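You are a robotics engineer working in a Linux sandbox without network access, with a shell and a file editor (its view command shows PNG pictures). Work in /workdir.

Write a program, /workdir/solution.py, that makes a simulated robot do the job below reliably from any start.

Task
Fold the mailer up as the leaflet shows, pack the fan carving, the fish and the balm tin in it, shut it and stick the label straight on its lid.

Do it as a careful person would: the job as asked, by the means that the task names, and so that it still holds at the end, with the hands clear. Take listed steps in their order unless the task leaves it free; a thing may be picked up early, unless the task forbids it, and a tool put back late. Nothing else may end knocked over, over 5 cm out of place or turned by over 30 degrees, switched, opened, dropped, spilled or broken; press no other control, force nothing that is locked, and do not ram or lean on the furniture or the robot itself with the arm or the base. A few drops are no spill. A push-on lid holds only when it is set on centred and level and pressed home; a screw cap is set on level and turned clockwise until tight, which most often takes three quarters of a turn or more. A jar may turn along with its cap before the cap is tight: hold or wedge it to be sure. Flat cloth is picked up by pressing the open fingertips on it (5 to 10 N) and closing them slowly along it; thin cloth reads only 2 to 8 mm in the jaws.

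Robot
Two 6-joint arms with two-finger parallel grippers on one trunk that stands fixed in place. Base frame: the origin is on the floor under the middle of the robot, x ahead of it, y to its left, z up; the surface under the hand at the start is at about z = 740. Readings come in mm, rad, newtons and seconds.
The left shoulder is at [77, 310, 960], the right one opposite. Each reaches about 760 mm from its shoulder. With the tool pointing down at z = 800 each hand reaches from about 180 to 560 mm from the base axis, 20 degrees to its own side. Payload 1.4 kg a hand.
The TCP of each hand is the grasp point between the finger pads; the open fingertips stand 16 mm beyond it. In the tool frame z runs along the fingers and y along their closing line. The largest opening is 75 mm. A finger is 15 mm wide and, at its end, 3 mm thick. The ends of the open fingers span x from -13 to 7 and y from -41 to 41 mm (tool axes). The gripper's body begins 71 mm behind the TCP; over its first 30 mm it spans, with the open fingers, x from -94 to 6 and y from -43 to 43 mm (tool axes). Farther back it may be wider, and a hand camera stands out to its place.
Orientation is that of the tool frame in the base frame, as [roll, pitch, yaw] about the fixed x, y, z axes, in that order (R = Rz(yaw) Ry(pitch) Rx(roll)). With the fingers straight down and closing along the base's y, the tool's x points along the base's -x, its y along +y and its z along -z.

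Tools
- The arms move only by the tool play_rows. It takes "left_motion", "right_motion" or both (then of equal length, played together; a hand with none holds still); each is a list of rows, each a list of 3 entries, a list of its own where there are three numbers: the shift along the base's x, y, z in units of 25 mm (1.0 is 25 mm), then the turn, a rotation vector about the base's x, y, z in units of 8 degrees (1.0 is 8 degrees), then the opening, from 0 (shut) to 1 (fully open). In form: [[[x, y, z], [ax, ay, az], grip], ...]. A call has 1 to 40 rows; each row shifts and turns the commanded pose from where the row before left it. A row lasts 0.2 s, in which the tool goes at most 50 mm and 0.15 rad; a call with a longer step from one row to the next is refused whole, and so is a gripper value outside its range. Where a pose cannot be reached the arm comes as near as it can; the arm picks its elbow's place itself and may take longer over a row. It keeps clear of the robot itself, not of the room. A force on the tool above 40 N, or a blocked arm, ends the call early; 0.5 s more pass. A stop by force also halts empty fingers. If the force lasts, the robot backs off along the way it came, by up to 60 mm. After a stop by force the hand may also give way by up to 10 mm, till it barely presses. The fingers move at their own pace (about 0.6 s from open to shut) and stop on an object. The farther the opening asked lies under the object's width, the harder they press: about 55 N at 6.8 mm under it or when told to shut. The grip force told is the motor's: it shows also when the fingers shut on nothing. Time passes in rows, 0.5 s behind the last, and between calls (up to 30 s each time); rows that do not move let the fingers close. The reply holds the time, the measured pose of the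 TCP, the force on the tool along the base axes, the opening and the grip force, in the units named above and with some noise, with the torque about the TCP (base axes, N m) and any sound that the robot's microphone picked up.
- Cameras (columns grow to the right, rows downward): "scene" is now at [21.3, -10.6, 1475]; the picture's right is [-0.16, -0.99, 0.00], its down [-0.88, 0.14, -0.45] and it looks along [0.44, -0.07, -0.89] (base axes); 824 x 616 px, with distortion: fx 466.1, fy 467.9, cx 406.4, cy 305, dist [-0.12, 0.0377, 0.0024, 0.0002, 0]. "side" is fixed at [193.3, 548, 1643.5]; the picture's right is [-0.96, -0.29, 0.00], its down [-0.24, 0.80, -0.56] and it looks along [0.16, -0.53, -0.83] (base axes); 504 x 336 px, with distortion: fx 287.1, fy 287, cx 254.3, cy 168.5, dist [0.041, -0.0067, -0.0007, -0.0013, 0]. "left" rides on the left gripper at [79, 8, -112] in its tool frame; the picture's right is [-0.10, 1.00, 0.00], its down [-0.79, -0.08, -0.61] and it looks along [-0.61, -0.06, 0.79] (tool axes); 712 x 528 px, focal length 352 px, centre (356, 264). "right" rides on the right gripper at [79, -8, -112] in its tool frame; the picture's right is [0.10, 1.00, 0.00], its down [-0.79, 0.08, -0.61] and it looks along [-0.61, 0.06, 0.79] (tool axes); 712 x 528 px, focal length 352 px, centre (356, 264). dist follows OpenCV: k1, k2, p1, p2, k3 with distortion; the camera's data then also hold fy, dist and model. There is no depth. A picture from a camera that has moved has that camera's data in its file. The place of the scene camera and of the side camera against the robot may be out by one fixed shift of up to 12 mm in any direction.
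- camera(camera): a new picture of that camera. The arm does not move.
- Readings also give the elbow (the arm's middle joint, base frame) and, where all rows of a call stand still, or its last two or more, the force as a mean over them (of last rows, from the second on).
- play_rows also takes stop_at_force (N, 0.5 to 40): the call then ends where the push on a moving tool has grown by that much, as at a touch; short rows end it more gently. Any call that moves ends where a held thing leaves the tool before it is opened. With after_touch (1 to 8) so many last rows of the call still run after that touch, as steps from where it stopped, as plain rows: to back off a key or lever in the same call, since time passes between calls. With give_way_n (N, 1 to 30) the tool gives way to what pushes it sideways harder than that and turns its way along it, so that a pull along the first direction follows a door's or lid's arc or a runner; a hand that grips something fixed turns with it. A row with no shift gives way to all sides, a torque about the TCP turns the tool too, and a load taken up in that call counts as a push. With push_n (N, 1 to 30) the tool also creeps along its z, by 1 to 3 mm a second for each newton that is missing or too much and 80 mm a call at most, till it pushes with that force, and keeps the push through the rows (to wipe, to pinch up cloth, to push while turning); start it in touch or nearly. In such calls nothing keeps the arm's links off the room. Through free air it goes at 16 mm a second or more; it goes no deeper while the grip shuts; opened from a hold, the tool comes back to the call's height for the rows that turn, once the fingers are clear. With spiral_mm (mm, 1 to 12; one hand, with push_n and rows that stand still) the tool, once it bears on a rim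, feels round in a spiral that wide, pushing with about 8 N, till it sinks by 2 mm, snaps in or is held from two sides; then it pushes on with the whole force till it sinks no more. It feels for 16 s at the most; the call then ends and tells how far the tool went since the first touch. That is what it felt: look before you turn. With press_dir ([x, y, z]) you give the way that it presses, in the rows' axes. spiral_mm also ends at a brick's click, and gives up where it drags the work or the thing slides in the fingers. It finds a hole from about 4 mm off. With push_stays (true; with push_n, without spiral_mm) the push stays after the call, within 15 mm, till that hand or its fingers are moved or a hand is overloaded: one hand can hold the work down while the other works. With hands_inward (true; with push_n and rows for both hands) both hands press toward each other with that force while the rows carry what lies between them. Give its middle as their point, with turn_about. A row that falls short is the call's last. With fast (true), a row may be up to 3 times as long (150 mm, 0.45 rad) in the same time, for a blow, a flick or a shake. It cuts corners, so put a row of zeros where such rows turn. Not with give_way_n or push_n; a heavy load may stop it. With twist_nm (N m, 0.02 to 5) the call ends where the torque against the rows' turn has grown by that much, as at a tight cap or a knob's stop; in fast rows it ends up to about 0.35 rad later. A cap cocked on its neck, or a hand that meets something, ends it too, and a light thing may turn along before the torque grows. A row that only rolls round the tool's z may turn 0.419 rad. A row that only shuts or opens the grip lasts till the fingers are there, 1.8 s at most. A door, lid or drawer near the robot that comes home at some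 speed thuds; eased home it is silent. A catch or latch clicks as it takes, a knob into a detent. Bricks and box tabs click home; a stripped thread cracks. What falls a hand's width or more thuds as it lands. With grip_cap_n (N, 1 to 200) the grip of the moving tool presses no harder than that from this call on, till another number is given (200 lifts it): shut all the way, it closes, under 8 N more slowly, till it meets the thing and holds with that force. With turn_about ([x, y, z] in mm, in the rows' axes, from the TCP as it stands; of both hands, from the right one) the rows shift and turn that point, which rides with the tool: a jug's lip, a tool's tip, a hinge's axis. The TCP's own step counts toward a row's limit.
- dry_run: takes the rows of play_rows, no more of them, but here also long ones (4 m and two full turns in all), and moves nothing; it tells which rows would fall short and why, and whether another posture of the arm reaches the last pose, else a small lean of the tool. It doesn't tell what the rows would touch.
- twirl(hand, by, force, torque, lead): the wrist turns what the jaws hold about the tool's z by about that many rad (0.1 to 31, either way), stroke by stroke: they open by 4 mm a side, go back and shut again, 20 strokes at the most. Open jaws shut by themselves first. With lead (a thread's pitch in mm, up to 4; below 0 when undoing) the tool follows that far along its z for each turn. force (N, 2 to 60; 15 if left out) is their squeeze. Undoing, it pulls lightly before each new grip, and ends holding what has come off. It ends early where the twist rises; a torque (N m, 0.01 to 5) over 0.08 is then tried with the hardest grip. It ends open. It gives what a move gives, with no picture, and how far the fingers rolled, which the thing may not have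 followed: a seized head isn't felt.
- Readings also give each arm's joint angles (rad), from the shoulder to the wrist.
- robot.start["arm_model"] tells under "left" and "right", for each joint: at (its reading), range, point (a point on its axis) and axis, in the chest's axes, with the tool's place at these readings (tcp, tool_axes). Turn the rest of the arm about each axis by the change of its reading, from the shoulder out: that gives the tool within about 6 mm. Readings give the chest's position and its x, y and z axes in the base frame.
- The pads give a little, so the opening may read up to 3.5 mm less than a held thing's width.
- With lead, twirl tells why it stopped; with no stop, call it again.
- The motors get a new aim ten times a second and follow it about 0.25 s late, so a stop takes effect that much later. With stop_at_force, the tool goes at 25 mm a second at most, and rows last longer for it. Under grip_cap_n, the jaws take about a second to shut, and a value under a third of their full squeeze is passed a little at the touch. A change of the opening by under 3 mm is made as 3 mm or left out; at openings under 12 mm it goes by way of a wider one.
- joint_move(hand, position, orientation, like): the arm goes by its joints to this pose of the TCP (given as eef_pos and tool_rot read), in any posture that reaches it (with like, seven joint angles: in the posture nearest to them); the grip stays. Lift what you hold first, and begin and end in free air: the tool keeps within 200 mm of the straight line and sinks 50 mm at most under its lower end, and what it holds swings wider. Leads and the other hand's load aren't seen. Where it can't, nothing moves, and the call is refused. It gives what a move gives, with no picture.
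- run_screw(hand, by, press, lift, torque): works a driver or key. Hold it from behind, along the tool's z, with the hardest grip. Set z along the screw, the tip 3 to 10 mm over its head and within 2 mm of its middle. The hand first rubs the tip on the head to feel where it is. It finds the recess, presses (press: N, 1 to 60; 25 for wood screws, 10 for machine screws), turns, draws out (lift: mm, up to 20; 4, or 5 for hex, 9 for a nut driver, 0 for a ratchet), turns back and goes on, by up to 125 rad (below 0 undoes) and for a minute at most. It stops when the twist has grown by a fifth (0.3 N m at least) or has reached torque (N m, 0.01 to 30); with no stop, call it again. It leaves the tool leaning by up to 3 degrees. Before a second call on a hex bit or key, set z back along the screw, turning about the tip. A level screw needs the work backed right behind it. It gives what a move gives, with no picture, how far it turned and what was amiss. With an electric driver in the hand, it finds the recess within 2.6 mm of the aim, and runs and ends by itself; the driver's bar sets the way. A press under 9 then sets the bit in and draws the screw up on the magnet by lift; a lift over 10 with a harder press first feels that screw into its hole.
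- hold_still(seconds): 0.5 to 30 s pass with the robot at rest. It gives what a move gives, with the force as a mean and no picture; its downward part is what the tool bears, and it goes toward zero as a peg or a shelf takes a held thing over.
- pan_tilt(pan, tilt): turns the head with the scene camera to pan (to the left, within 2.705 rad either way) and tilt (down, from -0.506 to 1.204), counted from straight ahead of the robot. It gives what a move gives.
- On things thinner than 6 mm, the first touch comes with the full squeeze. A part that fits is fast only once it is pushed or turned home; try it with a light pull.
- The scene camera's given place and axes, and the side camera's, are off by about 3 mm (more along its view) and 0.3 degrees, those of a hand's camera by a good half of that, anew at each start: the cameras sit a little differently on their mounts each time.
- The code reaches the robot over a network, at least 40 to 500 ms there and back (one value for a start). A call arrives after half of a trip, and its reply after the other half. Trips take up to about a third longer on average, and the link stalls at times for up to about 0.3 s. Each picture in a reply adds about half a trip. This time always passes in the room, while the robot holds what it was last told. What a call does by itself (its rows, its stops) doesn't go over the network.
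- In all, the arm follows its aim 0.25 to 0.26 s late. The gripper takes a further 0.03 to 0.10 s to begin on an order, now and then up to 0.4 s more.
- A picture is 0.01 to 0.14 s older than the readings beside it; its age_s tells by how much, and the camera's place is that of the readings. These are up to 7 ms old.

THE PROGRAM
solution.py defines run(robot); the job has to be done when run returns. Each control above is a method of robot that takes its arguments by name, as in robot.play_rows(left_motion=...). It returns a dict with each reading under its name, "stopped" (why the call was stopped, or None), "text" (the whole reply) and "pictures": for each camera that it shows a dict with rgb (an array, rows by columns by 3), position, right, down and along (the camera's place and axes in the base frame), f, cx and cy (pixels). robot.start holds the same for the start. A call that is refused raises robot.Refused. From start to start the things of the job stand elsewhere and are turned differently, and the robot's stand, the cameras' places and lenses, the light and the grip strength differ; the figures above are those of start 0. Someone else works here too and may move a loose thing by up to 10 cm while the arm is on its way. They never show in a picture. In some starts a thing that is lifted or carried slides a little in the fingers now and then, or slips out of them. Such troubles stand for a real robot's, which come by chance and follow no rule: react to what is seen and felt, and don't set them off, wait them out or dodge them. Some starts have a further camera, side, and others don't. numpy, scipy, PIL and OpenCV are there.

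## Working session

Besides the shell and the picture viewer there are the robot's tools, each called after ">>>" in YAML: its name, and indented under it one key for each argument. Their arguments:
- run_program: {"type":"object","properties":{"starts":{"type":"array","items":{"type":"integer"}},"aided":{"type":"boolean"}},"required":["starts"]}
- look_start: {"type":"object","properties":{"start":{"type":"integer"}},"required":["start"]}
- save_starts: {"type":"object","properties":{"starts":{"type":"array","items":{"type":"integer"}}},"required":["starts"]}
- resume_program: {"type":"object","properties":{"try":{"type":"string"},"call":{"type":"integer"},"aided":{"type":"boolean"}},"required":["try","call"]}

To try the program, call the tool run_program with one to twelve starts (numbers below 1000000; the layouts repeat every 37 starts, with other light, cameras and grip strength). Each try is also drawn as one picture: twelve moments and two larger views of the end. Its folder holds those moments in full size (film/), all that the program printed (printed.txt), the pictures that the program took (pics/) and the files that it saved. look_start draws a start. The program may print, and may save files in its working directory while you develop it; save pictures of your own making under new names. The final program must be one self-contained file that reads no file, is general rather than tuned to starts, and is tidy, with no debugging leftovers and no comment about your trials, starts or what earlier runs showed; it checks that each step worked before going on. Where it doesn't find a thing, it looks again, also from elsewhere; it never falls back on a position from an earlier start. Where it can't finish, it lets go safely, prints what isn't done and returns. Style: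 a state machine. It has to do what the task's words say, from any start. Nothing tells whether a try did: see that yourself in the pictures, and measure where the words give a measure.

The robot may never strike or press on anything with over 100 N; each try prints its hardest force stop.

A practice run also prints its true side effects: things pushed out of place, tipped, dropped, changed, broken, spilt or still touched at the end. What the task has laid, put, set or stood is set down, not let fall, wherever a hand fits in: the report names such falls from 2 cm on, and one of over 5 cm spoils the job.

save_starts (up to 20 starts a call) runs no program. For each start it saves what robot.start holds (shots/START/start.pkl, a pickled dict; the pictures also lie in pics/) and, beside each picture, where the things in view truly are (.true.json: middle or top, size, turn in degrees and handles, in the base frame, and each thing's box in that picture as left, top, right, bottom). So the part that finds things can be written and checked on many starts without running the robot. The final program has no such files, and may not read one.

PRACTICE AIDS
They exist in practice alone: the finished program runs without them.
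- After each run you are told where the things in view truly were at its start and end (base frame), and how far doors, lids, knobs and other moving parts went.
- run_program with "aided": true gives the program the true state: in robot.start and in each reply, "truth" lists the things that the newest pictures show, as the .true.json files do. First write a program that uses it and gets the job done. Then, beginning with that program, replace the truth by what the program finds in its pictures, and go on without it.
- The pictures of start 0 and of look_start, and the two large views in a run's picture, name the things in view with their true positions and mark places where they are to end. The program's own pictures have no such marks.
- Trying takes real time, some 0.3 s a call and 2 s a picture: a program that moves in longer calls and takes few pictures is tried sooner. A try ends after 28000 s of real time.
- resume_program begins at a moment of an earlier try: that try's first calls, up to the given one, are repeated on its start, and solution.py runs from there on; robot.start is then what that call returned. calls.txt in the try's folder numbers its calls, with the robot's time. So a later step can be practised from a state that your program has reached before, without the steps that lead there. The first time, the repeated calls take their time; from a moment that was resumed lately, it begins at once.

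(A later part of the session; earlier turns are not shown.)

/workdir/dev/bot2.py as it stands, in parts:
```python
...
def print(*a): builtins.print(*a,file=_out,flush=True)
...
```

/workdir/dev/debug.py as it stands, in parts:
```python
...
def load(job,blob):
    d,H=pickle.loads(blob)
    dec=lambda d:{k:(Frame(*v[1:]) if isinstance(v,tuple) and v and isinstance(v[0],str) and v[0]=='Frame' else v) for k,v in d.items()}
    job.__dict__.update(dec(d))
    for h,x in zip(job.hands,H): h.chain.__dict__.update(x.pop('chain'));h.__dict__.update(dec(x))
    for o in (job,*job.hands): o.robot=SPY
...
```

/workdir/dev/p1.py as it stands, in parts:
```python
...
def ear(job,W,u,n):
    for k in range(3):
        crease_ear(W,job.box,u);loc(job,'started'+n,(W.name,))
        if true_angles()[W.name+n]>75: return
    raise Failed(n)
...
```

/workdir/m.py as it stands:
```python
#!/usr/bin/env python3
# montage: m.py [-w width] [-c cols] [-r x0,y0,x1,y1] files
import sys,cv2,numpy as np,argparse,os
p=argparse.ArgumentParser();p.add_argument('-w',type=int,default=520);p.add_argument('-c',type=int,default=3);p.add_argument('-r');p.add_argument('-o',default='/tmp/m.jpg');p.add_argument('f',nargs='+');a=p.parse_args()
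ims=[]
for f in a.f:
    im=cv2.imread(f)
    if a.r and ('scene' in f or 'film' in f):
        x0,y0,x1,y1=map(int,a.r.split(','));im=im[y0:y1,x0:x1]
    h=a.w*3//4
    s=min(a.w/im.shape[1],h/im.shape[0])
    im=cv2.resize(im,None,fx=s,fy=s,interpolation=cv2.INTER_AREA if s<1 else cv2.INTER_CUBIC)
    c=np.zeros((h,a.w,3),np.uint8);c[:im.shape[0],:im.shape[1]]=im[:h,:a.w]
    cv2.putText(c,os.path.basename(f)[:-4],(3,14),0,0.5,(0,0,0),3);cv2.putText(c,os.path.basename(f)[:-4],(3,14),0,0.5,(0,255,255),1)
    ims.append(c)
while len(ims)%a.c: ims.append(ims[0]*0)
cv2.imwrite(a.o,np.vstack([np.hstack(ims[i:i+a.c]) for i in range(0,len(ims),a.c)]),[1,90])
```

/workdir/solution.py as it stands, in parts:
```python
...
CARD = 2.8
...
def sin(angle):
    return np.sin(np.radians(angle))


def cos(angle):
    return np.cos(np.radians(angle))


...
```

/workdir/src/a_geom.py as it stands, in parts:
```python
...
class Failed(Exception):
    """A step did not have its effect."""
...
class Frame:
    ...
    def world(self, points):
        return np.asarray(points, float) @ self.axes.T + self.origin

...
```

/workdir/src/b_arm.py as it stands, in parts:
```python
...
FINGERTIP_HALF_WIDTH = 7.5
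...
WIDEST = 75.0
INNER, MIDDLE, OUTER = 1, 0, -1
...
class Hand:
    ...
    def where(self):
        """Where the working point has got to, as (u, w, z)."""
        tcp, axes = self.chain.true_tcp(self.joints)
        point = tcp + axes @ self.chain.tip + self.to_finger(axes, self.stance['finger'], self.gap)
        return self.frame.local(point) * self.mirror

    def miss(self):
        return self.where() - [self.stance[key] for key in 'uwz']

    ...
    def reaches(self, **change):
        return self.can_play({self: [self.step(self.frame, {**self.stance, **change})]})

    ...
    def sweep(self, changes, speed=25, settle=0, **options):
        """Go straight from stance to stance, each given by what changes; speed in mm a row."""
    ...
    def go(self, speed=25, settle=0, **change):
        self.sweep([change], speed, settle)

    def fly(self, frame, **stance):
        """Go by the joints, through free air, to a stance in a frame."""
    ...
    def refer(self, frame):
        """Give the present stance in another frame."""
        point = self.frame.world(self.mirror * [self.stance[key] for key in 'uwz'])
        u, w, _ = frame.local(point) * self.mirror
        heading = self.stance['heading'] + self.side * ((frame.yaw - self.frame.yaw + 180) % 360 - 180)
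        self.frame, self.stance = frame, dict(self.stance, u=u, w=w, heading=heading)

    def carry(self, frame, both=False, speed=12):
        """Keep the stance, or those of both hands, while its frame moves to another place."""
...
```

```bash
cd /workdir && ./m.py -w 520 -c 3 -r 130,110,730,520 runs/081_start23/film/0[3-9]* runs/081_start23/film/1* ; cut -c1-190 runs/081_start23/out.txt | sed -n '/saved.*placed/,$p'
```

```text
== saved 650 placed t612
651 LOC placed 352 17 -0 moved [ 2.9 31.2] F=90 Lbe=90 Lfe=90 Li=103 Lo=90 Lt=76
659 lid held l t622 at [ 63.6  70.7 146.7] miss [ 0.1  0.7 -3.3] F [-2.7 -1.   2.6] p-0 gap 2.4 | [343.0, 13.0, 741.0] -90.0 0 B=89 F=90 Lbe=90 Lfe=90 Li=103 Lo=90 Lt=76
660 LOC lid held 352 17 -1 moved [0.7 0.1] B=89 F=90 Lbe=90 Lfe=90 Li=103 Lo=90 Lt=76
666 tuck pinched r t631 at [ 66.5  15.5 232.3] miss [3.  0.5 0.1] F [-7.3 -4.3  0.1] p2 gap 2.0 | [343.0, 13.0, 742.0] -91.0 0 B=89 Lbe=90 Lfe=90 Li=103 Lw=1 Lo=90 Lt=76 T=1
668 tuck bent r t635 at [ 23.7  16.9 207.4] miss [-0.7  1.9 -1.7] F [0.6 1.  4.7] p70 gap 2.0 | [343.0, 12.0, 744.0] -90.0 2 B=89 Lbe=90 Li=103 Lo=90 Lt=76 L=3 Rt=80 T=70
670 tuck pressed r t640 at [ 27.3  16.1 183.2] miss [2.4 1.1 5.3] F [-2.5 -1.4  5.4] p63 gap 39.6 | [343.0, 13.0, 743.0] -90.0 2 Lbe=90 Li=103 Lo=90 Lt=76 L=2 Ri=99 Rt=80 T=111
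672 tuck left r t643 at [-14.6  43.3 233.5] miss [ -3.2   3.3 -13.5] F [2.9 2.6 0.2] p57 gap 39.6 | [343.0, 13.0, 743.0] -90.0 1 B=89 Lbe=90 Lfe=90 Li=103 Lo=90 Lt=76 L=1 T=61
673 LOC tuck started 352 16 -0 moved [-0.6 -0.6] B=89 Lbe=90 Lfe=90 Li=103 Lo=90 Lt=76 L=1 T=61
677 tuck 70 r t648 at [ 15.5   8.  208.8] miss [ 0.5  3.  -3.8] F [ 0.3 -1.9 -0.9] p1 gap 51.2 | [343.0, 13.0, 742.0] -90.0 1 B=89 Lbe=90 Lfe=90 Li=103 Lo=90 Lt=76 L=1 T=77
679 tuck 100 r t650 at [ 14.7   6.9 190.7] miss [2.7 1.9 3.8] F [-2.9 -5.  14.9] p1 gap 54.4 | [343.0, 13.0, 744.0] -90.0 3 B=89 Lbe=90 Lfe=90 Li=103 Lo=90 Lt=76 L=3 T=93
681 tuck 110 r t651 at [ 21.2   3.5 187. ] miss [ 7.1 -1.5  8.6] F [-5.2 -7.8 18. ] p3 gap 54.4 | [345.0, 15.0, 752.0] -89.0 10 Lbe=90 Lfe=90 Li=103 Lo=90 Lt=76 L=12 Rt=80 T=94
683 tuck 130 r t653 at [ 44.6  -3.3 174.4] miss [22.3 -8.3 11.3] F [-2.9 -5.9 15.2] p6 gap 43.2 | [348.0, 18.0, 772.0] -85.0 30 Lbe=90 Lfe=90 Li=103 Lw=-3 Lo=90 Lt=76 L=35 Rt=80 T=95
685 tuck left r t658 at [ 15.2 192.3 238.4] miss [ 0.3  2.3 -1.6] F [-4.7  2.1 -1.3] p1 gap 30.4 | [334.0, 19.0, 768.0] -89.0 25 B=89 F=90 Lbe=90 Lfe=90 Li=103 Lw=1 Lo=90 Lt=76 L=28 T=61
== saved 685 tucked t658
686 LOC tucked 343 23 1 moved [-8.4  6.3] B=89 F=90 Lbe=90 Lfe=90 Li=103 Lw=1 Lo=90 Lt=76 L=28 T=61
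  NEAR 690 right feeder 12 step 4/6 cam
  NEAR 690 right label 11 step 3/6 cam
  NEAR 692 right feeder 12 step 0/8 cam
692 wing 50 r t664 at [ 34.2 121.8 128.4] miss [ 1.5  6.4 -2.6] F [  2.  -11.6   5. ] p1 gap 42.4 | [322.0, 25.0, 764.0] -88.0 22 Lbe=90 Lw=2 Lt=76 L=25 Rbe=91 Ri=85 Rw=52 Ro=90 Rt=94 T=61
694 wing 90 r t666 at [ 17.7  91.1 129.3] miss [-2.3  2.3 -1.7] F [ 4.1 -2.8 -1.9] p-2 gap 54.0 | [323.0, 21.0, 766.0] -89.0 24 Lw=2 Lt=76 L=24 Rbe=90 Rfe=90 Ri=86 Rw=88 Ro=90 Rt=94 T=61
696 wing 130 r t667 at [ 26.3  65.  127.2] miss [-2.5  3.6 -3.8] F [-2.  -3.1  1.2] p-1 gap 36.8 | [325.0, 19.0, 769.0] -88.0 26 Lt=76 L=27 Rbe=90 Rfe=90 Ri=86 Rw=143 Ro=90 Rt=94 T=61
698 wing 165 r t668 at [ 44.9  50.7 128.9] miss [-4.7  3.5 -2.1] F [-6.7 -5.9  1.3] p-2 gap 14.0 | [326.0, 18.0, 769.0] -87.0 27 Lw=-1 Lt=76 L=27 Rbe=90 Rfe=90 Ri=86 Rw=149 Ro=90 Rt=94 T=60
700 wing squeezed r t670 at [ 55.5  50.6 128.5] miss [-5.5  3.5 -2.5] F [-8.1 -4.   0.5] p-3 gap 0.0 | [326.0, 18.0, 769.0] -87.0 27 Lw=-1 Lt=76 L=27 Rbe=90 Rfe=90 Ri=86 Rw=144 Ro=90 Rt=94 T
707 LOC wing 385 36 9 moved [42.  12.5] B=89 Lw=1 L=10 Rbe=90 Rfe=90 Ri=86 Rw=118 Ro=90 Rt=94 T=56
713 wing 50 l t680 at [ 33.9 116.9 129.7] miss [ 1.3  1.4 -1.3] F [ 3.9  2.9 -1.5] p27 gap 42.4 | [374.0, 32.0, 741.0] -74.0 0 Lw=3 Lt=76 L=13 Rbe=90 Rfe=90 Ri=86 Rw=117 Ro=90 Rt=94 T=56
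715 wing 90 l t682 at [ 19.8  89.5 130.5] miss [-0.2  0.7 -0.5] F [ 3.   1.9 -1.2] p26 gap 54.4 | [370.0, 27.0, 741.0] -68.0 0 Lw=2 Lt=76 L=14 Rbe=90 Rfe=90 Ri=86 Rw=120 Ro=90 Rt=94 T=56
  NEAR 717 left card 8 step 2/4 finger left wing
717 wing 130 l t683 at [ 28.8  62.1 129.8] miss [-0.   0.6 -1.2] F [-0.8  0.5  2.6] p26 gap 37.2 | [370.0, 27.0, 741.0] -68.0 0 Lw=2 Lt=76 L=14 Rbe=90 Rfe=90 Ri=86 Rw=120 Ro=90 Rt=94 T=56
719 wing 165 l t684 at [ 50.3  47.9 130.1] miss [ 0.6  0.8 -0.9] F [-3.7  1.   1.3] p26 gap 14.0 | [370.0, 27.0, 741.0] -68.0 0 Lw=2 Lt=76 L=14 Rbe=90 Rfe=90 Ri=86 Rw=120 Ro=90 Rt=94 T=56
721 wing squeezed l t686 at [ 61.1  47.8 129.9] miss [ 0.1  0.7 -1.1] F [-3.2 -1.3  0.2] p26 gap 0.0 | [370.0, 27.0, 741.0] -68.0 0 Lw=2 Lt=76 L=14 Rbe=90 Rfe=90 Ri=86 Rw=120 Ro=90 Rt=94 T=5
  NEAR 723 left card 8 step 1/15 finger left wing
723 wing left l t690 at [ 33.7 190.6 169.5] miss [ 0.7  0.6 -0.5] F [-2.  -2.9 -0.4] p27 gap 73.6 | [357.0, 31.0, 741.0] -57.0 0 F=90 Lw=1 L=15 Rbe=90 Rfe=90 Ri=86 Rw=111 Ro=90 Rt=94 T=56
727 wing left r t695 at [ 36.3 190.  170.5] miss [ 3.3 -0.   0.5] F [-4.1  2.  -0.2] p-1 gap 74.0 | [335.0, 39.0, 741.0] -67.0 0 Lbe=90 Lw=1 Lt=76 L=13 Rfe=90 Ri=86 Rw=82 Ro=90 Rt=94
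== saved 727 wings t695
728 LOC wings 344 43 23 moved [-39.7  13.2] Lbe=90 Lw=1 Lt=76 L=13 Rfe=90 Ri=86 Rw=82 Ro=90 Rt=94
734 tuck 70 r t703 at [ 13.7   8.  206.2] miss [-1.2  3.  -6.4] F [8.  4.4 2. ] p-19 gap 51.6 | [335.0, 39.0, 741.0] -67.0 0 B=91 Lbe=90 Lw=1 Lt=76 L=13 Rbe=90 Rw=82 Rt=94 T=56
736 tuck 100 r t704 at [  3.2   7.8 183.5] miss [-8.9  2.8 -3.4] F [2.6 0.2 3.4] p-20 gap 54.8 | [335.0, 39.0, 742.0] -67.0 0 B=90 Lw=1 Lt=76 L=18 Rbe=90 Ri=86 Rw=82 Ro=90 Rt=94 T=86
738 tuck 110 r t706 at [  3.3   6.5 176.1] miss [-10.7   1.5  -2.3] F [-0.4 -0.1  6.2] p-21 gap 52.0 | [335.0, 39.0, 742.0] -67.0 0 B=90 Lw=1 Lt=76 L=20 Rbe=90 Ri=86 Rw=82 Ro=90 Rt=94 T=98
740 lid 15 r t708 at [-13.6   6.4 156.5] miss [-5.9  1.4 -4.5] F [4.4 2.  3.1] p-18 gap 46.4 | [336.0, 39.0, 741.0] -67.0 0 B=90 F=90 Lt=76 L=22 Ri=86 Rw=82 Ro=90 Rt=94 T=110
742 lid 42 r t710 at [-21.5   4.3 126.9] miss [17.9 -0.7  6.8] F [5.1 2.4 4.7] p-1 gap 49.6 | [336.0, 39.0, 741.0] -67.0 0 B=90 F=90 Lw=-3 Lt=77 L=27 Ri=86 Rw=85 Ro=90 Rt=94 T=127
  NEAR 744 right card 8 step 1/7 finger lid
744 lid 58 r t712 at [-39.    4.2  96.4] miss [ 9.2 -0.8  5.8] F [1.  0.9 4.8] p13 gap 49.6 | [335.0, 39.0, 741.0] -67.0 0 B=90 F=90 Lt=82 L=49 Rfe=90 Ri=86 Rw=88 Ro=90 Rt=93 T=125
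746 lid 62 r t715 at [  3.3   4.  119. ] miss [11.6 -1.   5.9] F [-1.9 -1.   2.4] p-3 gap 54.4 | [334.0, 38.0, 742.0] -67.0 0 B=91 F=90 Lt=84 L=52 Rfe=90 Ri=86 Rw=88 Ro=90 Rt=93 T=114
748 lid 70 r t717 at [ -1.2   3.2 107. ] miss [11.8 -1.8  4. ] F [-3.  -2.1  4.5] p-17 gap 67.2 | [332.0, 38.0, 741.0] -68.0 0 B=91 F=90 Lt=86 L=61 Rfe=90 Ri=86 Rw=89 Ro=90 Rt=93 T=84
750 lid 80 r t718 at [-2.8  2.7 92.9] miss [14.1 -2.3  3.3] F [-2.9 -0.6  4.2] p-21 gap 70.4 | [332.0, 38.0, 741.0] -68.0 0 B=91 F=90 Lt=86 L=72 Rfe=90 Ri=86 Rw=89 Ro=90 Rt=93 T=72
752 lid 90 r t719 at [-5.9  1.1 80.9] miss [12.4 -3.9  5.1] F [ 1.1 -1.3  7.6] p-21 gap 70.4 | [332.0, 38.0, 741.0] -68.0 0 B=91 F=90 Lt=86 L=84 Rfe=90 Ri=86 Rw=89 Ro=90 Rt=93 T=67
754 pressed r t720 at [-6.   2.  78.2] miss [12.3 -3.   2.4] F [-3.8 -2.7  9.4] p-21 gap 70.4 | [332.0, 38.0, 741.0] -68.0 0 B=91 F=90 Lt=86 L=85 Rfe=90 Ri=86 Rw=89 Ro=90 Rt=93 T=58
756 pressed r t722 at [-6.2  2.5 76.9] miss [12.1 -2.5  1.1] F [-0.9 -2.8 11.5] p-21 gap 70.4 | [332.0, 38.0, 741.0] -68.0 0 B=91 F=90 Lt=86 L=86 Rfe=90 Ri=86 Rw=89 Ro=90 Rt=93 T=55
758 pressed r t723 at [-6.   2.6 76. ] miss [12.3 -2.4  0.2] F [-3.1 -5.2 16.7] p-21 gap 70.4 | [332.0, 38.0, 741.0] -68.0 0 B=91 F=90 Lt=86 L=86 Rfe=90 Ri=86 Rw=89 Ro=90 Rt=93 T=51
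762  r t726 at [-18.3   3.8 130.4] miss [ 0.  -1.2  0.4] F [ 1.1  0.  -2.2] p-23 gap 70.4 | [327.0, 35.0, 741.0] -68.0 0 F=91 Lw=-16 Lt=86 L=55 Rfe=90 Ri=86 Rw=89 Ro=90 Rt=93 T=57
== saved 768 shut t736
769 LOC shut 336 39 22 moved [-8.9 -0.7] B=91 Lbe=90 Lfe=90 Li=93 Lw=-16 Lo=90 Lt=86 L=55 T=57
772 LOC label 336 39 22 moved [0. 0.] B=91 Lbe=90 Lfe=90 Li=93 Lw=-16 Lo=90 Lt=86 L=55
    label {'centre': [410.0, -311.0, 815.0], 'yaw': -89.0, 'tilt': 0, 'foot_top_z': [814.0, 816.0]}
  NEAR 775 right feeder 11 step 7/8 finger
  NEAR 775 right label -1 step 7/8 finger
775 round label r t744 at [-34.3   0.4  75.4] miss [-0.3  0.4 -0.6] F [0.7 0.7 4.1] p61 gap 16.0 | [327.0, 35.0, 741.0] -68.0 0 B=91 Lbe=90 Lfe=90 Li=93 Lw=-16 Lo=90 Lt=86 L=55
  NEAR 777 right feeder 12 step 0/4 finger
  NEAR 777 right label -2 step 0/4 finger
777 pinched r t745 at [-32.5   0.3  83.4] miss [-0.5  0.3  1.4] F [-1.2 -0.1 -4.8] p62 gap 0.0 | [327.0, 35.0, 741.0] -68.0 0 B=91 Lbe=90 Lfe=90 Li=93 Lw=-16 Lo=90 Lt=86 L=55
  NEAR 779 right label 7 step 0/16 finger
779 peeled r t749 at [-21.1   0.9 174.5] miss [2.9 0.9 4.5] F [-0.7 -0.2 -3.1] p63 gap 0.0 | [327.0, 35.0, 741.0] -68.0 0 B=91 Lbe=90 Lfe=90 Li=93 Lw=-16 Lo=90 Lt=86 L=55
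    label {'centre': [417.0, -311.0, 894.0], 'yaw': -89.0, 'tilt': 32, 'foot_top_z': [871.0, 918.0]}
== saved 779 peeled t749
782 LOC label held 336 39 22 moved [-0.  0.] F=91 Lw=-16 Lt=86 L=55 Rfe=90 Ri=86 Rw=89 Ro=90 Rt=93 T=57
    label {'centre': [346.0, 19.0, 881.0], 'yaw': -68.0, 'tilt': 38, 'foot_top_z': [854.0, 908.0]}
785 laid r t756 at [-27.7   1.7  91.5] miss [3.3 1.7 7.5] F [-0.8 -1.7  6. ] p60 gap 0.0 | [331.0, 36.0, 741.0] -68.0 0 B=91 F=91 L=86 Rbe=90 Rfe=90 Ri=86 Rw=89 Ro=90 Rt=93 T=57
    label {'centre': [342.0, 16.0, 827.0], 'yaw': -69.0, 'tilt': 1, 'foot_top_z': [818.0, 835.0]}
795 freed r t767 at [-68.8   1.3 134.3] miss [1.2 1.3 4.3] F [ 1.5 -0.1 -3.4] p54 gap 13.6 | [331.0, 36.0, 741.0] -68.0 0 B=91 F=91 Lt=86 L=87 Rbe=90 Ri=86 Rw=89 Ro=90 Rt=93 T=44
    label {'centre': [341.0, 15.0, 820.0], 'yaw': -69.0, 'tilt': 2, 'foot_top_z': [816.0, 823.0]}
    label {'centre': [346.0, 16.0, 842.0], 'yaw': -69.0, 'tilt': 25, 'foot_top_z': [822.0, 861.0]}
830 LOC end 298 27 18 moved [-39.7   3.5] Lbe=90 Li=93 Lw=-17 Lo=90 Lt=86
    label {'centre': [307.0, 5.0, 848.0], 'yaw': -72.0, 'tilt': 33, 'foot_top_z': [823.0, 873.0]}
END [ 11.6 -23.    0. ] -0.1
== saved 830 stuck t798
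```

View /tmp/m.jpg

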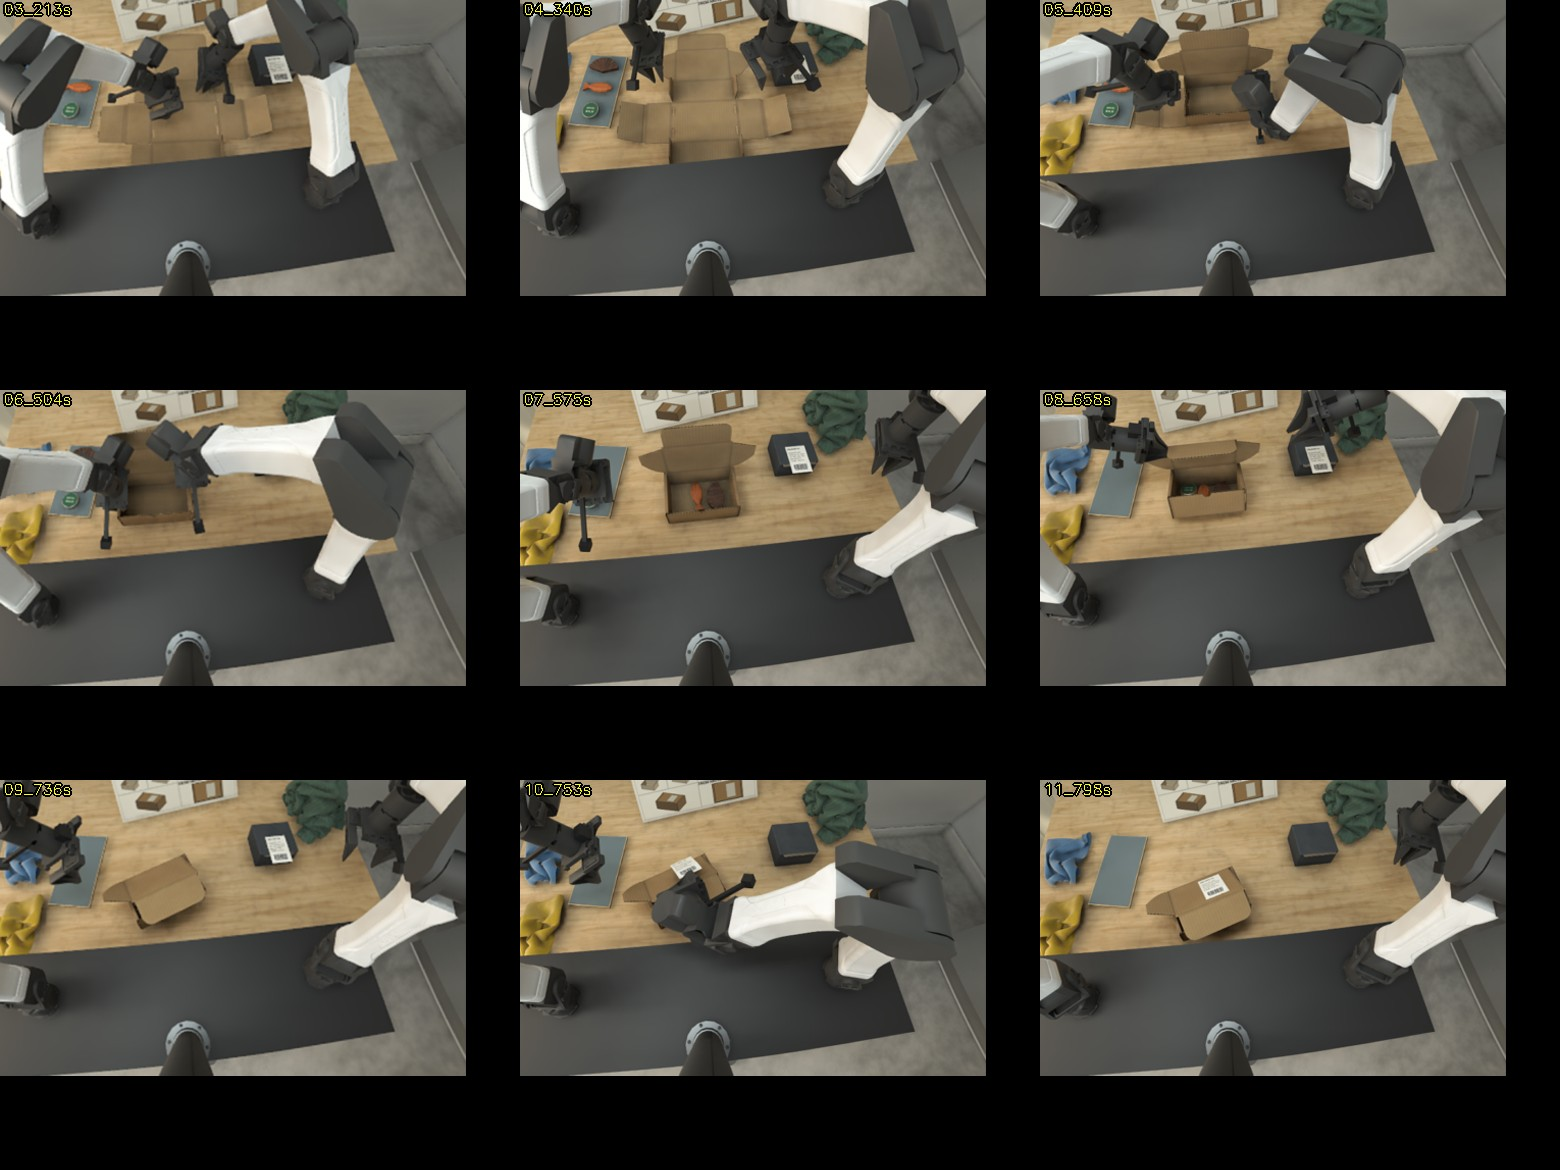

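```bash
cd /workdir && cat > src/f_moves.py <<'EOF'


# ---------------------------------------------------------------- moves by touch

NO_PUSH = (0, 0, 0)


def press_down(hand, force, against=(0, 0), height=CARD):
    """Set the fingertips on what lies under them and leave them pressing."""
    hand.sweep([dict(z=height + 9), dict(z=height - 1, speed=4), dict(push=(0, 0, 3 - force)),
                dict(push=(*against, 3 - force))])


def touch_down(hand, height=0.0, reach=9):
    """Lower the working point till it stays behind its command; give the height at which it rests."""
    hand.sweep([dict(z=height + 14), dict(z=height + 7, speed=4)])
    lag = hand.miss()[2]
    for depth in np.arange(1, reach, 1.3):
        hand.go(z=height - lag - depth, speed=3)
        if hand.miss()[2] > lag + 1.2:
            return hand.where()[2]
    raise Failed('nothing was felt under the fingers')


def pinch(hand, what, thinnest=1.0, thickest=4.5, **change):
    hand.go(gap=0, **change)
    if not thinnest < hand.gap < thickest:
        hand.go(settle=3)
    if not thinnest < hand.gap < thickest:
        raise Failed(f'the {what} is not between the fingers')


def let_go(hand):
    """Set down what a hand carries, open its fingers and draw them out of whatever they are at."""
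    hand.take_stance()
    while hand.laden and hand.gap > 10 and hand.miss()[2] < 4:
        hand.go(z=hand.stance['z'] - 6, gap=0)
    hand.laden = False
    hand.sweep([dict(gap=min(hand.gap + 16, WIDEST))], settle=3, grip_cap_n=200)
    ways = [dict(z=max(hand.stance['z'] + 70, 150)), dict(w=min(hand.stance['w'] + 140, 450))]
    for way in ways[::-1] if abs(hand.axes[1, 2]) > 0.85 else ways:
        with suppress(Failed):
            hand.go(speed=12, **way)


# ---------------------------------------------------------------- moves for the flat blank

HALF_DEPTH, WALL = 61.5, 73.0
EAR_HINGE, EAR = 95.0, 57.5
SIDE_HINGE, SIDE_EDGE, ROLL_HINGE, TAB = 98.2, 250.0, 175.0, 3.0


def drag(hands, box, goal):
    """Slide the flat blank to a goal under the fingertips of both hands."""
    for hand in hands:
        hand.fly(box, u=0, w=135, z=45, gap=30)
        touch_down(hand, CARD)
        hand.go(push=(0, 0, -10))
        spot = hand.mirror * [0, 135, 0]
        way = (goal.world(spot) - box.world(spot)) @ goal.axes * hand.mirror
        hand.stance['push'] = way * 7 / max(np.linalg.norm(way), 8) - [0, 0, 10]
    hands[0].carry(goal, both=True)
    for _ in range(2):
        for hand in hands:
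            hand.stance['push'] = hand.stance['push'] - np.clip(hand.miss() * [0.7, 0.7, 0], -6, 6)
        hands[0].carry(goal, both=True)
    for hand in hands:
        u, w, _ = hand.where()
        hand.go(u=u, w=w, push=(0, 0, -6))
    for hand in hands:
        hand.sweep([dict(push=NO_PUSH), dict(z=10), dict(z=60)])


def on_arc(key, hinge, angle, radius, height=CARD / 2, force=0.0, lead=0.0, **rest):
    """The stance on a flap that is folded up by an angle, pushing toward its hinge and leading round it."""
    away, up = np.sign(hinge) * np.array([key == 'u', key == 'w', 0]), np.array([0, 0, 1])
    push = -(force * cos(angle) + lead * sin(angle)) * away + (lead * cos(angle) - force * sin(angle)) * up
    return {key: hinge + np.sign(hinge) * radius * cos(angle), 'z': height + radius * sin(angle), 'push': push, **rest}


def feel_edge(hand, edge):
    """Slide a fingertip along the table till it stops at a flap's edge; give that edge and the table's height."""
    hand.go(w=edge + 7, z=20, push=NO_PUSH)
    table = touch_down(hand)
    hand.go(w=edge, z=hand.stance['z'] - 0.8, push=(0, -14, 0), speed=1)
    while hand.where()[2] < table + 0.8 and hand.stance['z'] < table + 4:
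        hand.go(z=hand.stance['z'] + 0.9, settle=1)
    return np.clip(hand.where()[1], edge - 5, edge + 4), table


def lift_by_edge(hand, hinge, edge, angle, force=16):
    """Raise a flat flap by the friction of a fingertip against its edge, and let it spring back."""
    edge, table = feel_edge(hand, edge)
    hand.sweep([dict(w=edge, push=(0, -force, 0)), dict(z=table + 7, speed=1)]
               + [on_arc('w', hinge, a, edge - hinge, table + 1.5, force + 2, speed=3 + a / 6)
                  for a in np.r_[8, np.linspace(13, angle, 9)]])
    hand.go(speed=8, **on_arc('w', hinge, angle - 6, edge - hinge + 12, table))
    return table


def start_side(hand, box, force):
    """Bend a side's inner wall up so far that a finger gets under it."""
    hand.fly(box, u=-30, w=SIDE_EDGE, z=70, roll=4, gap=70, finger=OUTER)
    hand.go(u=next((u for u in range(-44, 0, 8) if hand.reaches(u=u - 4, z=-12)), 0), z=45)
    lift_by_edge(hand, ROLL_HINGE, SIDE_EDGE + TAB * (hand.stance['u'] < -10), 85, force)
    hand.go(u=-20, w=205, z=105)


def crease_ear(hand, box, u, angle):
    """Fold an ear, from the angle that it has, so far over its flat wall that it springs back to upright."""
    hand.fly(box, u=u, w=160, z=80, roll=4, pitch=-14 * (u < 0), gap=60, finger=OUTER)
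    table = lift_by_edge(hand, EAR_HINGE, EAR_HINGE + EAR, 68) if angle < 20 else 1
    hand.sweep([dict(w=160, z=50, roll=15, gap=30), dict(w=158, z=table + 4, roll=22)]
               + [dict(w=w, z=z, speed=8) for w, z in ((140, table + 6), (128, 16), (112, 28), (95, 38))])
    hand.sweep([on_arc('w', EAR_HINGE, a, 41, roll=25, gap=20) for a in (115, 140, 158, 172)], speed=10,
               settle=20 if hand.name == 'left' else 8)
    hand.sweep([on_arc('w', EAR_HINGE, a, 44) for a in (130, 100, 75)] + [dict(z=90, w=130, roll=10)], speed=16)


# ---------------------------------------------------------------- moves for the walls

def on_back_ear(wall, pitch, up=37, out=30, floor=0):
    """The stance on a back ear, so far up its wall and out from it; wall and floor slope by these angles."""
    height = 2 * HALF_DEPTH * sin(floor) + up * sin(wall) + out * cos(wall)
    return dict(u=HALF_DEPTH * (2 * cos(floor) - 1) + up * cos(wall) - out * sin(wall),
                z=height + CARD / 2 - FINGERTIP_HALF_WIDTH * abs(sin(pitch)), pitch=pitch)


def grip_back_ear(hand, box, wall, pitch):
    hand.fly(box, w=EAR_HINGE + 3, gap=40, **on_back_ear(wall, pitch, up=60, out=90))
    hand.sweep([dict(speed=16, **on_back_ear(wall, pitch)), dict(w=EAR_HINGE)])
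    pinch(hand, 'back ear')


def turn_back_wall(hand, start, end):
    """Take the back wall, by its gripped ear, from one pair of wall and floor slopes to another."""
    lean = hand.stance['pitch'] - start[0]
    hand.sweep([on_back_ear(wall, wall + lean, floor=floor) for wall, floor in np.linspace(start, end, 12)], settle=1)


def leave_back_ear(hand):
    hand.go(gap=35)
    hand.sweep([on_back_ear(40, 0, up=70, out=75), dict(u=0, w=170, z=150, pitch=10)])


def tip_box(hand):
    """Tip the box by its back ear over its front wall, which the other hand holds down, and so crease that wall."""
    press_down(hand.other, 12)
    turn_back_wall(hand, (41, 1), (88, 68))
    turn_back_wall(hand, (88, 68), (58, 30))
    hand.other.sweep([dict(push=NO_PUSH), dict(z=55)])
    turn_back_wall(hand, (58, 30), (41, 1))


def raise_front_wall(hand, rest):
    """Take the front wall's raised edge on a pad, push the wall upright and pinch it."""
    depth = min(WALL * sin(rest) - 13, 25)

    def by_edge(angle):
        return on_arc('u', -HALF_DEPTH, angle, WALL, CARD / 2 - depth + np.interp(angle, (28, 60), (0, 4)),
                      3 * cos(angle), (angle - rest) / 15, gap=np.interp(angle, (40, 85), (74, 20)))

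    hand.sweep([dict(u=-138, gap=74, finger=INNER, speed=25), dict(z=22, speed=14)]
               + [by_edge(angle) for angle in np.linspace(rest, 90, 9)], speed=8)
    hand.sweep([dict(u=-HALF_DEPTH + 2, finger=MIDDLE, gap=12), dict(z=40, roll=-1, pitch=28, push=NO_PUSH)], speed=8)
    pinch(hand, 'front wall')


def pin_front_ear(hand, heading, slack):
    """Lower the fingers that hold the back ear over the front ear. Tells whether that went in between them."""
    hand.sweep([dict(heading=heading, w=EAR_HINGE + 30 * sin(heading), **on_back_ear(70, 32))]
               + [on_back_ear(wall, wall - 42) for wall in (80, 90)] + [dict(push=(-3, 0, -10))], speed=12, settle=1)
    lag, force = hand.miss(), hand.force[2]
    for pitch in 52, 55, 57, 59, 61, 63:
        hand.go(settle=1, **on_back_ear(90, pitch))
        if hand.miss()[2] - lag[2] + (hand.force[2] - force) / 4 > 3:
            break
    return pitch > 56 and hand.miss()[0] - lag[0] < slack


def on_inner_wall(outer, bend, radius=45, off=3, **rest):
    """The stance on a side's inner wall when the outer wall slopes and the inner is bent by these angles."""
    slopes = np.array([outer, outer + bend / 2, outer + bend, outer + bend - 90])
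    lengths = np.array([WALL, 6.9, radius, off])
    return dict(w=SIDE_HINGE + lengths @ cos(slopes), z=CARD / 2 + lengths @ sin(slopes), **rest)


def lift_side(hand, box, outer, bend):
    """Pinch a side's bent inner wall and draw the outer wall up by it, so that it stays half raised."""
    edge = on_inner_wall(outer, bend, 75, 0)['w']
    hand.fly(box, u=-15, w=edge + 32, z=115, roll=35, pitch=12, gap=70, finger=OUTER)
    hand.sweep([dict(w=max(edge + beyond, 206), z=z) for beyond, z in ((32, 75), (16, 31), (0, 17), (-17, 14))]
               + [on_inner_wall(outer, 55 - outer, off=1)], speed=14)
    hand.go(gap=0, settle=1)
    if hand.gap > 1:
        hand.sweep([on_inner_wall(outer, 90 - roll - outer, off=0, finger=MIDDLE, roll=roll, pitch=12 + outer / 5)
                    for outer, roll in np.linspace((10, 29), (80, -12), 8)], speed=16, settle=3)
    hand.go(gap=40, finger=MIDDLE)
    hand.sweep([dict(w=hand.stance['w'] + 20, z=170), dict(w=235, z=150, roll=30)])


def astride_side(outer, bend):
    """The stance with the inner fingertip on a side's inner wall and the outer one behind its outer wall."""
    stance = on_inner_wall(outer, bend, np.interp(bend, (30, 62, 100), (22, 40, 50)), finger=INNER)
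    beside = np.interp(bend, (62, 100, 125, 155), (3, 10, 10, 3))
    out = SIDE_HINGE + 58 * cos(outer) + beside * sin(outer) - stance['w']
    down = stance['z'] - 58 * sin(outer) + beside * cos(outer)
    roll = np.clip(np.degrees(np.arctan2(down, out)), 3, 50)
    pitch = np.interp(outer, (50, 88), (15, np.interp(bend, (62, 100), (32, 42))))
    gap = np.clip(min(out / cos(roll), (stance['z'] - 16) / sin(roll)), 30, 74)
    return dict(stance, u=np.interp(pitch, (15, 32), (-5, 5)), roll=roll, pitch=pitch, gap=gap)


def roll_side(hand, box, outer, bend):
    """Lead a half raised side over the ears and take it between the fingers."""
    first, slope, over = astride_side(outer, bend), np.clip(outer + bend - 90, 25, 90), (88, np.clip(bend, 62, 85))
    before = dict(first, w=first['w'] + 65 * cos(slope), z=first['z'] + 65 * sin(slope))
    hand.fly(box, **dict(before, z=155))
    hand.sweep([dict(before, speed=20)] + [astride_side(*pair) for pair in np.linspace((outer, bend), over, 7)],
               speed=12)
    hand.sweep([astride_side(*pair) for pair in np.linspace(over, (89, 155), 9)], speed=10)


def lock_side(hand):
    """Squeeze a straddled side shut, then press its tabs home with the palm. Tells whether they clicked."""
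    hand.clicks = 0
    hand.sweep([dict(finger=MIDDLE, w=101 - gap / 2, gap=gap, roll=0, z=25) for gap in (28, 22)])
    for _ in range(4):
        hand.go(w=EAR_HINGE, gap=0, settle=3)
        if hand.gap < 9.8:
            break
        hand.go(gap=hand.gap + 4)
    if 6.5 < hand.gap < 15:
        hand.sweep([dict(gap=0)], settle=2, grip_cap_n=2)
        hand.sweep([dict(z=18, push=(0, 0, -force)) for force in (0, 5, 10, 15, 20)], settle=4)
        for force in np.arange(23.5, 48, 3.5):
            if hand.clicks or hand.force[2] > 35:
                break
            hand.go(push=(0, 0, -force), settle=2)
        hand.go(push=(0, 0, -12))
    hand.sweep([dict(gap=24 if hand.clicks else 60)], settle=3, grip_cap_n=200)
    hand.sweep([dict(z=40, push=NO_PUSH), dict(z=110, pitch=30)], speed=16)
    return hand.clicks > 0


def hold_side(hand, box):
    """Take a locked side between the fingers."""
    hand.fly(box, u=-25, w=EAR_HINGE, z=115, pitch=18, gap=34)
    hand.go(z=42, speed=16)
    pinch(hand, 'side of the box', 7, 11)


def leave_side(hand):
    hand.go(gap=26, push=NO_PUSH)
    hand.sweep([dict(z=105, u=-35, pitch=18), dict(z=125, u=-50, w=190)])
EOF
cat > src/g_lid.py <<'EOF'


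# ---------------------------------------------------------------- moves for the lid

LID, WING_HINGE = 119.8, 87.3
RIM = WALL + CARD / 2


def hold_lid(hand, box):
    """Pinch the upright lid across the hinge of a flat wing."""
    hand.fly(box, u=20, w=210, z=165, heading=90, pitch=70, gap=50)
    hand.sweep([dict(u=HALF_DEPTH + 2, w=175), dict(w=70, z=150)], speed=20)
    pinch(hand, 'lid')


def fold_wing(hand, box):
    """Sweep a wing round with one finger till it lies on the upright lid, and squeeze the two."""
    def on_wing(angle):
        u = HALF_DEPTH - 37 * sin(angle) + np.interp(angle, (0, 90), (8, 1.5)) * cos(angle)
        behind = HALF_DEPTH + np.interp(angle, (0, 90, 140), (14, 12, 3))
        return dict(u=u, w=WING_HINGE + 37 * cos(angle) + 1.5 * sin(angle), gap=behind - u)

    hand.fly(box, u=0, w=210, z=150, heading=90, pitch=72, finger=INNER, gap=6)
    hand.sweep([dict(u=HALF_DEPTH + 25, w=175, z=130), dict(w=WING_HINGE + 37)])
    hand.sweep([on_wing(angle) for angle in (0, 25, 50, 70, 90, 110, 130, 150, 165)], speed=8)
    pinch(hand, 'folded wing', 4, 11, u=HALF_DEPTH - 0.5, finger=MIDDLE, settle=3)


def leave_wing(hand):
    hand.sweep([dict(u=HALF_DEPTH - 18, gap=50, push=NO_PUSH), dict(u=HALF_DEPTH - 28, w=85, gap=74), dict(w=130),
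                dict(w=190, z=170)], speed=14)


def on_lid(lid, radius):
    """The place (u, z) on the lid's outer face, so far from its hinge, when it is shut by an angle."""
    return np.array([HALF_DEPTH - radius * sin(lid) + CARD / 2 * cos(lid),
                     RIM + radius * cos(lid) + CARD / 2 * sin(lid)])


def on_tuck(lid, tuck, radius):
    """The place (u, z) on the tuck flap's outer face, so far from its hinge."""
    return on_lid(lid, LID) - on_lid(lid, 0) + on_lid(lid + tuck, radius)


def at(place, **rest):
    return dict(u=place[0], z=place[1], **rest)


def start_tuck(hand, box):
    """Pinch the upright tuck flap and bend it forward, so that it stays leaning."""
    hand.fly(box, u=40, w=170, z=280, heading=90, pitch=50, gap=50)
    hand.sweep([dict(u=HALF_DEPTH + 2, w=110, z=280), dict(w=15, z=RIM + LID + 38, pitch=42)], speed=20)
    pinch(hand, 'tuck flap')
    hand.sweep([at(on_tuck(0, angle, 40), roll=-angle, push=(0, 0, -4)) for angle in range(0, 71, 10)], settle=3)
    hand.sweep([at(on_tuck(0, angle, 40), roll=-angle, push=NO_PUSH) for angle in (60, 50, 38)])
    hand.go(gap=30)
    hand.go(speed=14, **at(on_tuck(0, 32, 88)))


def behind_tuck(lid, tuck, radius=50):
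    """The stance with the inner fingertip on the tuck flap and the outer one clear of the lid."""
    u, z = on_tuck(lid, tuck, radius)
    return dict(u=u, z=z, finger=INNER, roll=-lid * tuck / 220,
                gap=np.clip(HALF_DEPTH - (z - RIM) * sin(lid) / cos(lid) + 22 - u, 12, 74))


def fold_tuck(hand, box, lid, tuck):
    """Come down behind the leaning tuck flap and sweep it round to an angle."""
    hand.fly(box, u=30, w=170, z=280, heading=90, pitch=45, gap=12, finger=INNER)
    hand.sweep([dict(behind_tuck(lid, 5, 88), w=20, pitch=42), dict(behind_tuck(lid, 15), w=5, speed=14)])
    for angles in np.array_split(np.linspace(25, tuck, 11), 3):
        hand.sweep([dict(behind_tuck(lid, angle), push=(0, 0, -3)) for angle in angles], speed=10)
        if np.linalg.norm(hand.miss()[::2]) > 12:
            raise Failed('the tuck flap does not fold')


def leave_tuck(hand):
    hand.sweep([dict(behind_tuck(0, angle, 52), push=NO_PUSH) for angle in (110, 90, 65)]
               + [dict(z=260, w=60, gap=30), dict(w=190, z=240, pitch=60)], speed=14)


def astride_lid(lid):
    """The stance with the outer fingertip on the lid and the inner one holding the tuck flap in."""
    front = on_tuck(lid, 114, 48)
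    du, dz = on_lid(lid, LID - np.interp(lid, (0, 35), (20, 40))) - front
    return at(front, finger=INNER, gap=np.hypot(du, dz), roll=-np.degrees(np.arctan2(dz, du)),
              push=(0, 0, np.interp(lid, (15, 42), (-8, -4))))


def lower_lid(hand, lid):
    """Bring the lid down with its tuck flap held in, till the flap is behind the front wall."""
    for angles in np.array_split(np.linspace(lid, 58, 6), 3):
        hand.sweep([astride_lid(angle) for angle in angles], speed=8)
    for angle, gap, roll in (62, 54, -15), (70, 66, 0):
        hand.go(speed=8, **at(on_lid(angle, LID - 40), finger=OUTER, gap=gap, roll=roll))


def press_lid(hand):
    hand.sweep([at(on_lid(angle, LID - 40), gap=70, roll=5, push=(0, 0, -4)) for angle in (80, 90)], speed=6, settle=1)
    hand.sweep([dict(push=(0, 0, -force)) for force in (8, 12, 16, 20)], settle=4)
    hand.sweep([dict(push=NO_PUSH), dict(z=130, speed=10), dict(w=150)])
EOF
cat > src/g_pack.py <<'EOF'


# ---------------------------------------------------------------- moves for the goods

# Each thing's width, where along its length it is held, and the stance in which it is laid in the box.
GOODS = {'fan carving': (54, 0, dict(u=3, w=-41, heading=0, pitch=31, roll=7)),
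         'fish': (34, -11, dict(u=0, w=11, heading=0, pitch=31, roll=0)),
         'balm tin': (49, 0, dict(u=1, w=55, heading=90, pitch=8, roll=-6))}


def hover(hand, name, spot):
    width, _, place = GOODS[name]
    hand.fly(spot, **dict(place, u=0, w=25, z=80, heading=90, gap=min(width + 26, 74)))


def pick(hand, name, spot, hold):
    """Take a thing that lies at a frame across its width, and lift it a little."""
    width, _, place = GOODS[name]
    hand.refer(spot)
    hand.go(u=0, w=hold, z=BOARD + 32, heading=90)
    ground = touch_down(hand, BOARD + 3, 20) - hand.gap / 2 * abs(sin(place['roll']))
    hand.sweep([dict(z=ground + 2.5), dict(gap=0)], settle=4, grip_cap_n=25)
    hand.laden = True
    hand.go(z=ground + 32, speed=10)
    if abs(hand.gap - width) > 7:
        raise Failed(f'the {name} is not between the fingers')


def lay(hand, name, box, hold):
    """Carry the held thing over the wall, set it on the floor of the box and let go."""
    width, _, place = GOODS[name]
    hand.refer(box)
    hand.sweep([dict(place, u=-6 - hold, w=230), dict(w=170, z=RIM + 24), dict(w=place['w'])])
    hand.go(u=place['u'] - hold)
    hand.go(z=CARD + 24, speed=16)
    touch_down(hand, CARD + 6, 14)
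    if hand.gap < width - 12:
        raise Failed(f'the {name} has slipped from the fingers')
    hand.laden = False
    hand.sweep([dict(gap=hand.gap + 9)], settle=2, grip_cap_n=200)
    hand.sweep([dict(z=30, speed=8), dict(z=RIM + 25), dict(u=-8), dict(w=250)])


# ---------------------------------------------------------------- moves for the label

LID_TOP = RIM + CARD / 2
LABEL_PLACE = 0, -20, 0


def take_label(hand, label):
    """Pinch the label's free end and peel it off its feeder."""
    hand.refer(label)
    hand.sweep([dict(u=-54, w=0, z=80, heading=90, roll=-62, speed=14), dict(u=-34, z=76)], speed=6)
    hand.sweep([dict(u=-33, z=79, gap=8), dict(u=-32, z=82, gap=0)], settle=2)
    hand.sweep([dict(u=-32, z=90), dict(u=-28, z=110), dict(u=-24, z=135), dict(z=170, speed=12)], speed=5)


def lay_label(hand, spot):
    """Bring the label's far end down on the lid, then its held end."""
    hand.refer(spot)
    hand.sweep([dict(u=-15, w=0, z=127, heading=90, speed=12), dict(u=-24, z=110), dict(u=-29, z=95),
                dict(u=-31, z=84)], speed=6)


def free_label(hand):
    """Open the fingers and draw the lower one out from under the label."""
    hand.go(finger=INNER, gap=14, settle=3)
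    hand.sweep([dict(u=-46, z=84, roll=-55), dict(u=-64, z=86), dict(u=-70, z=130, speed=16)], speed=3)
    hand.go(u=-30, w=120, z=160)


def reach_label(hand, spot):
    hand.fly(spot, u=20, w=80, z=150, heading=90, pitch=30, gap=8)
    hand.go(w=0, z=100)
    press_down(hand, 14, height=LID_TOP)


def rub_label(hand):
    """Press the label on at its ends, its corners and its middle."""
    for w, gap in (0, 66), (-18, 70), (18, 70), (0, 24):
        hand.sweep([dict(push=NO_PUSH), dict(z=96), dict(u=0, w=w, gap=gap)])
        press_down(hand, 12, height=LID_TOP)
    hand.sweep([dict(push=NO_PUSH), dict(z=96), dict(w=100, z=150)])
EOF
python3 - <<'EOF'
import json,glob
for i in range(37):
    t=json.load(open(f'/workdir/shots/{i}/truth.json'))
    print(i,[(n[:4],t[n]['centre'][:2],t[n]['yaw']) for n in('fan carving','fish','label') if n in t],[(n,[int(x) for x in v['centre'][:2]]) for n,v in t.items() if 'duster' in n or not any(k in n for k in('mailer','fan','fish','tin','label'))]) if i%3==0 else 0
EOF
```

```text
Traceback (most recent call last):
  File "<stdin>", line 4, in <module>
TypeError: list indices must be integers or slices, not str
```

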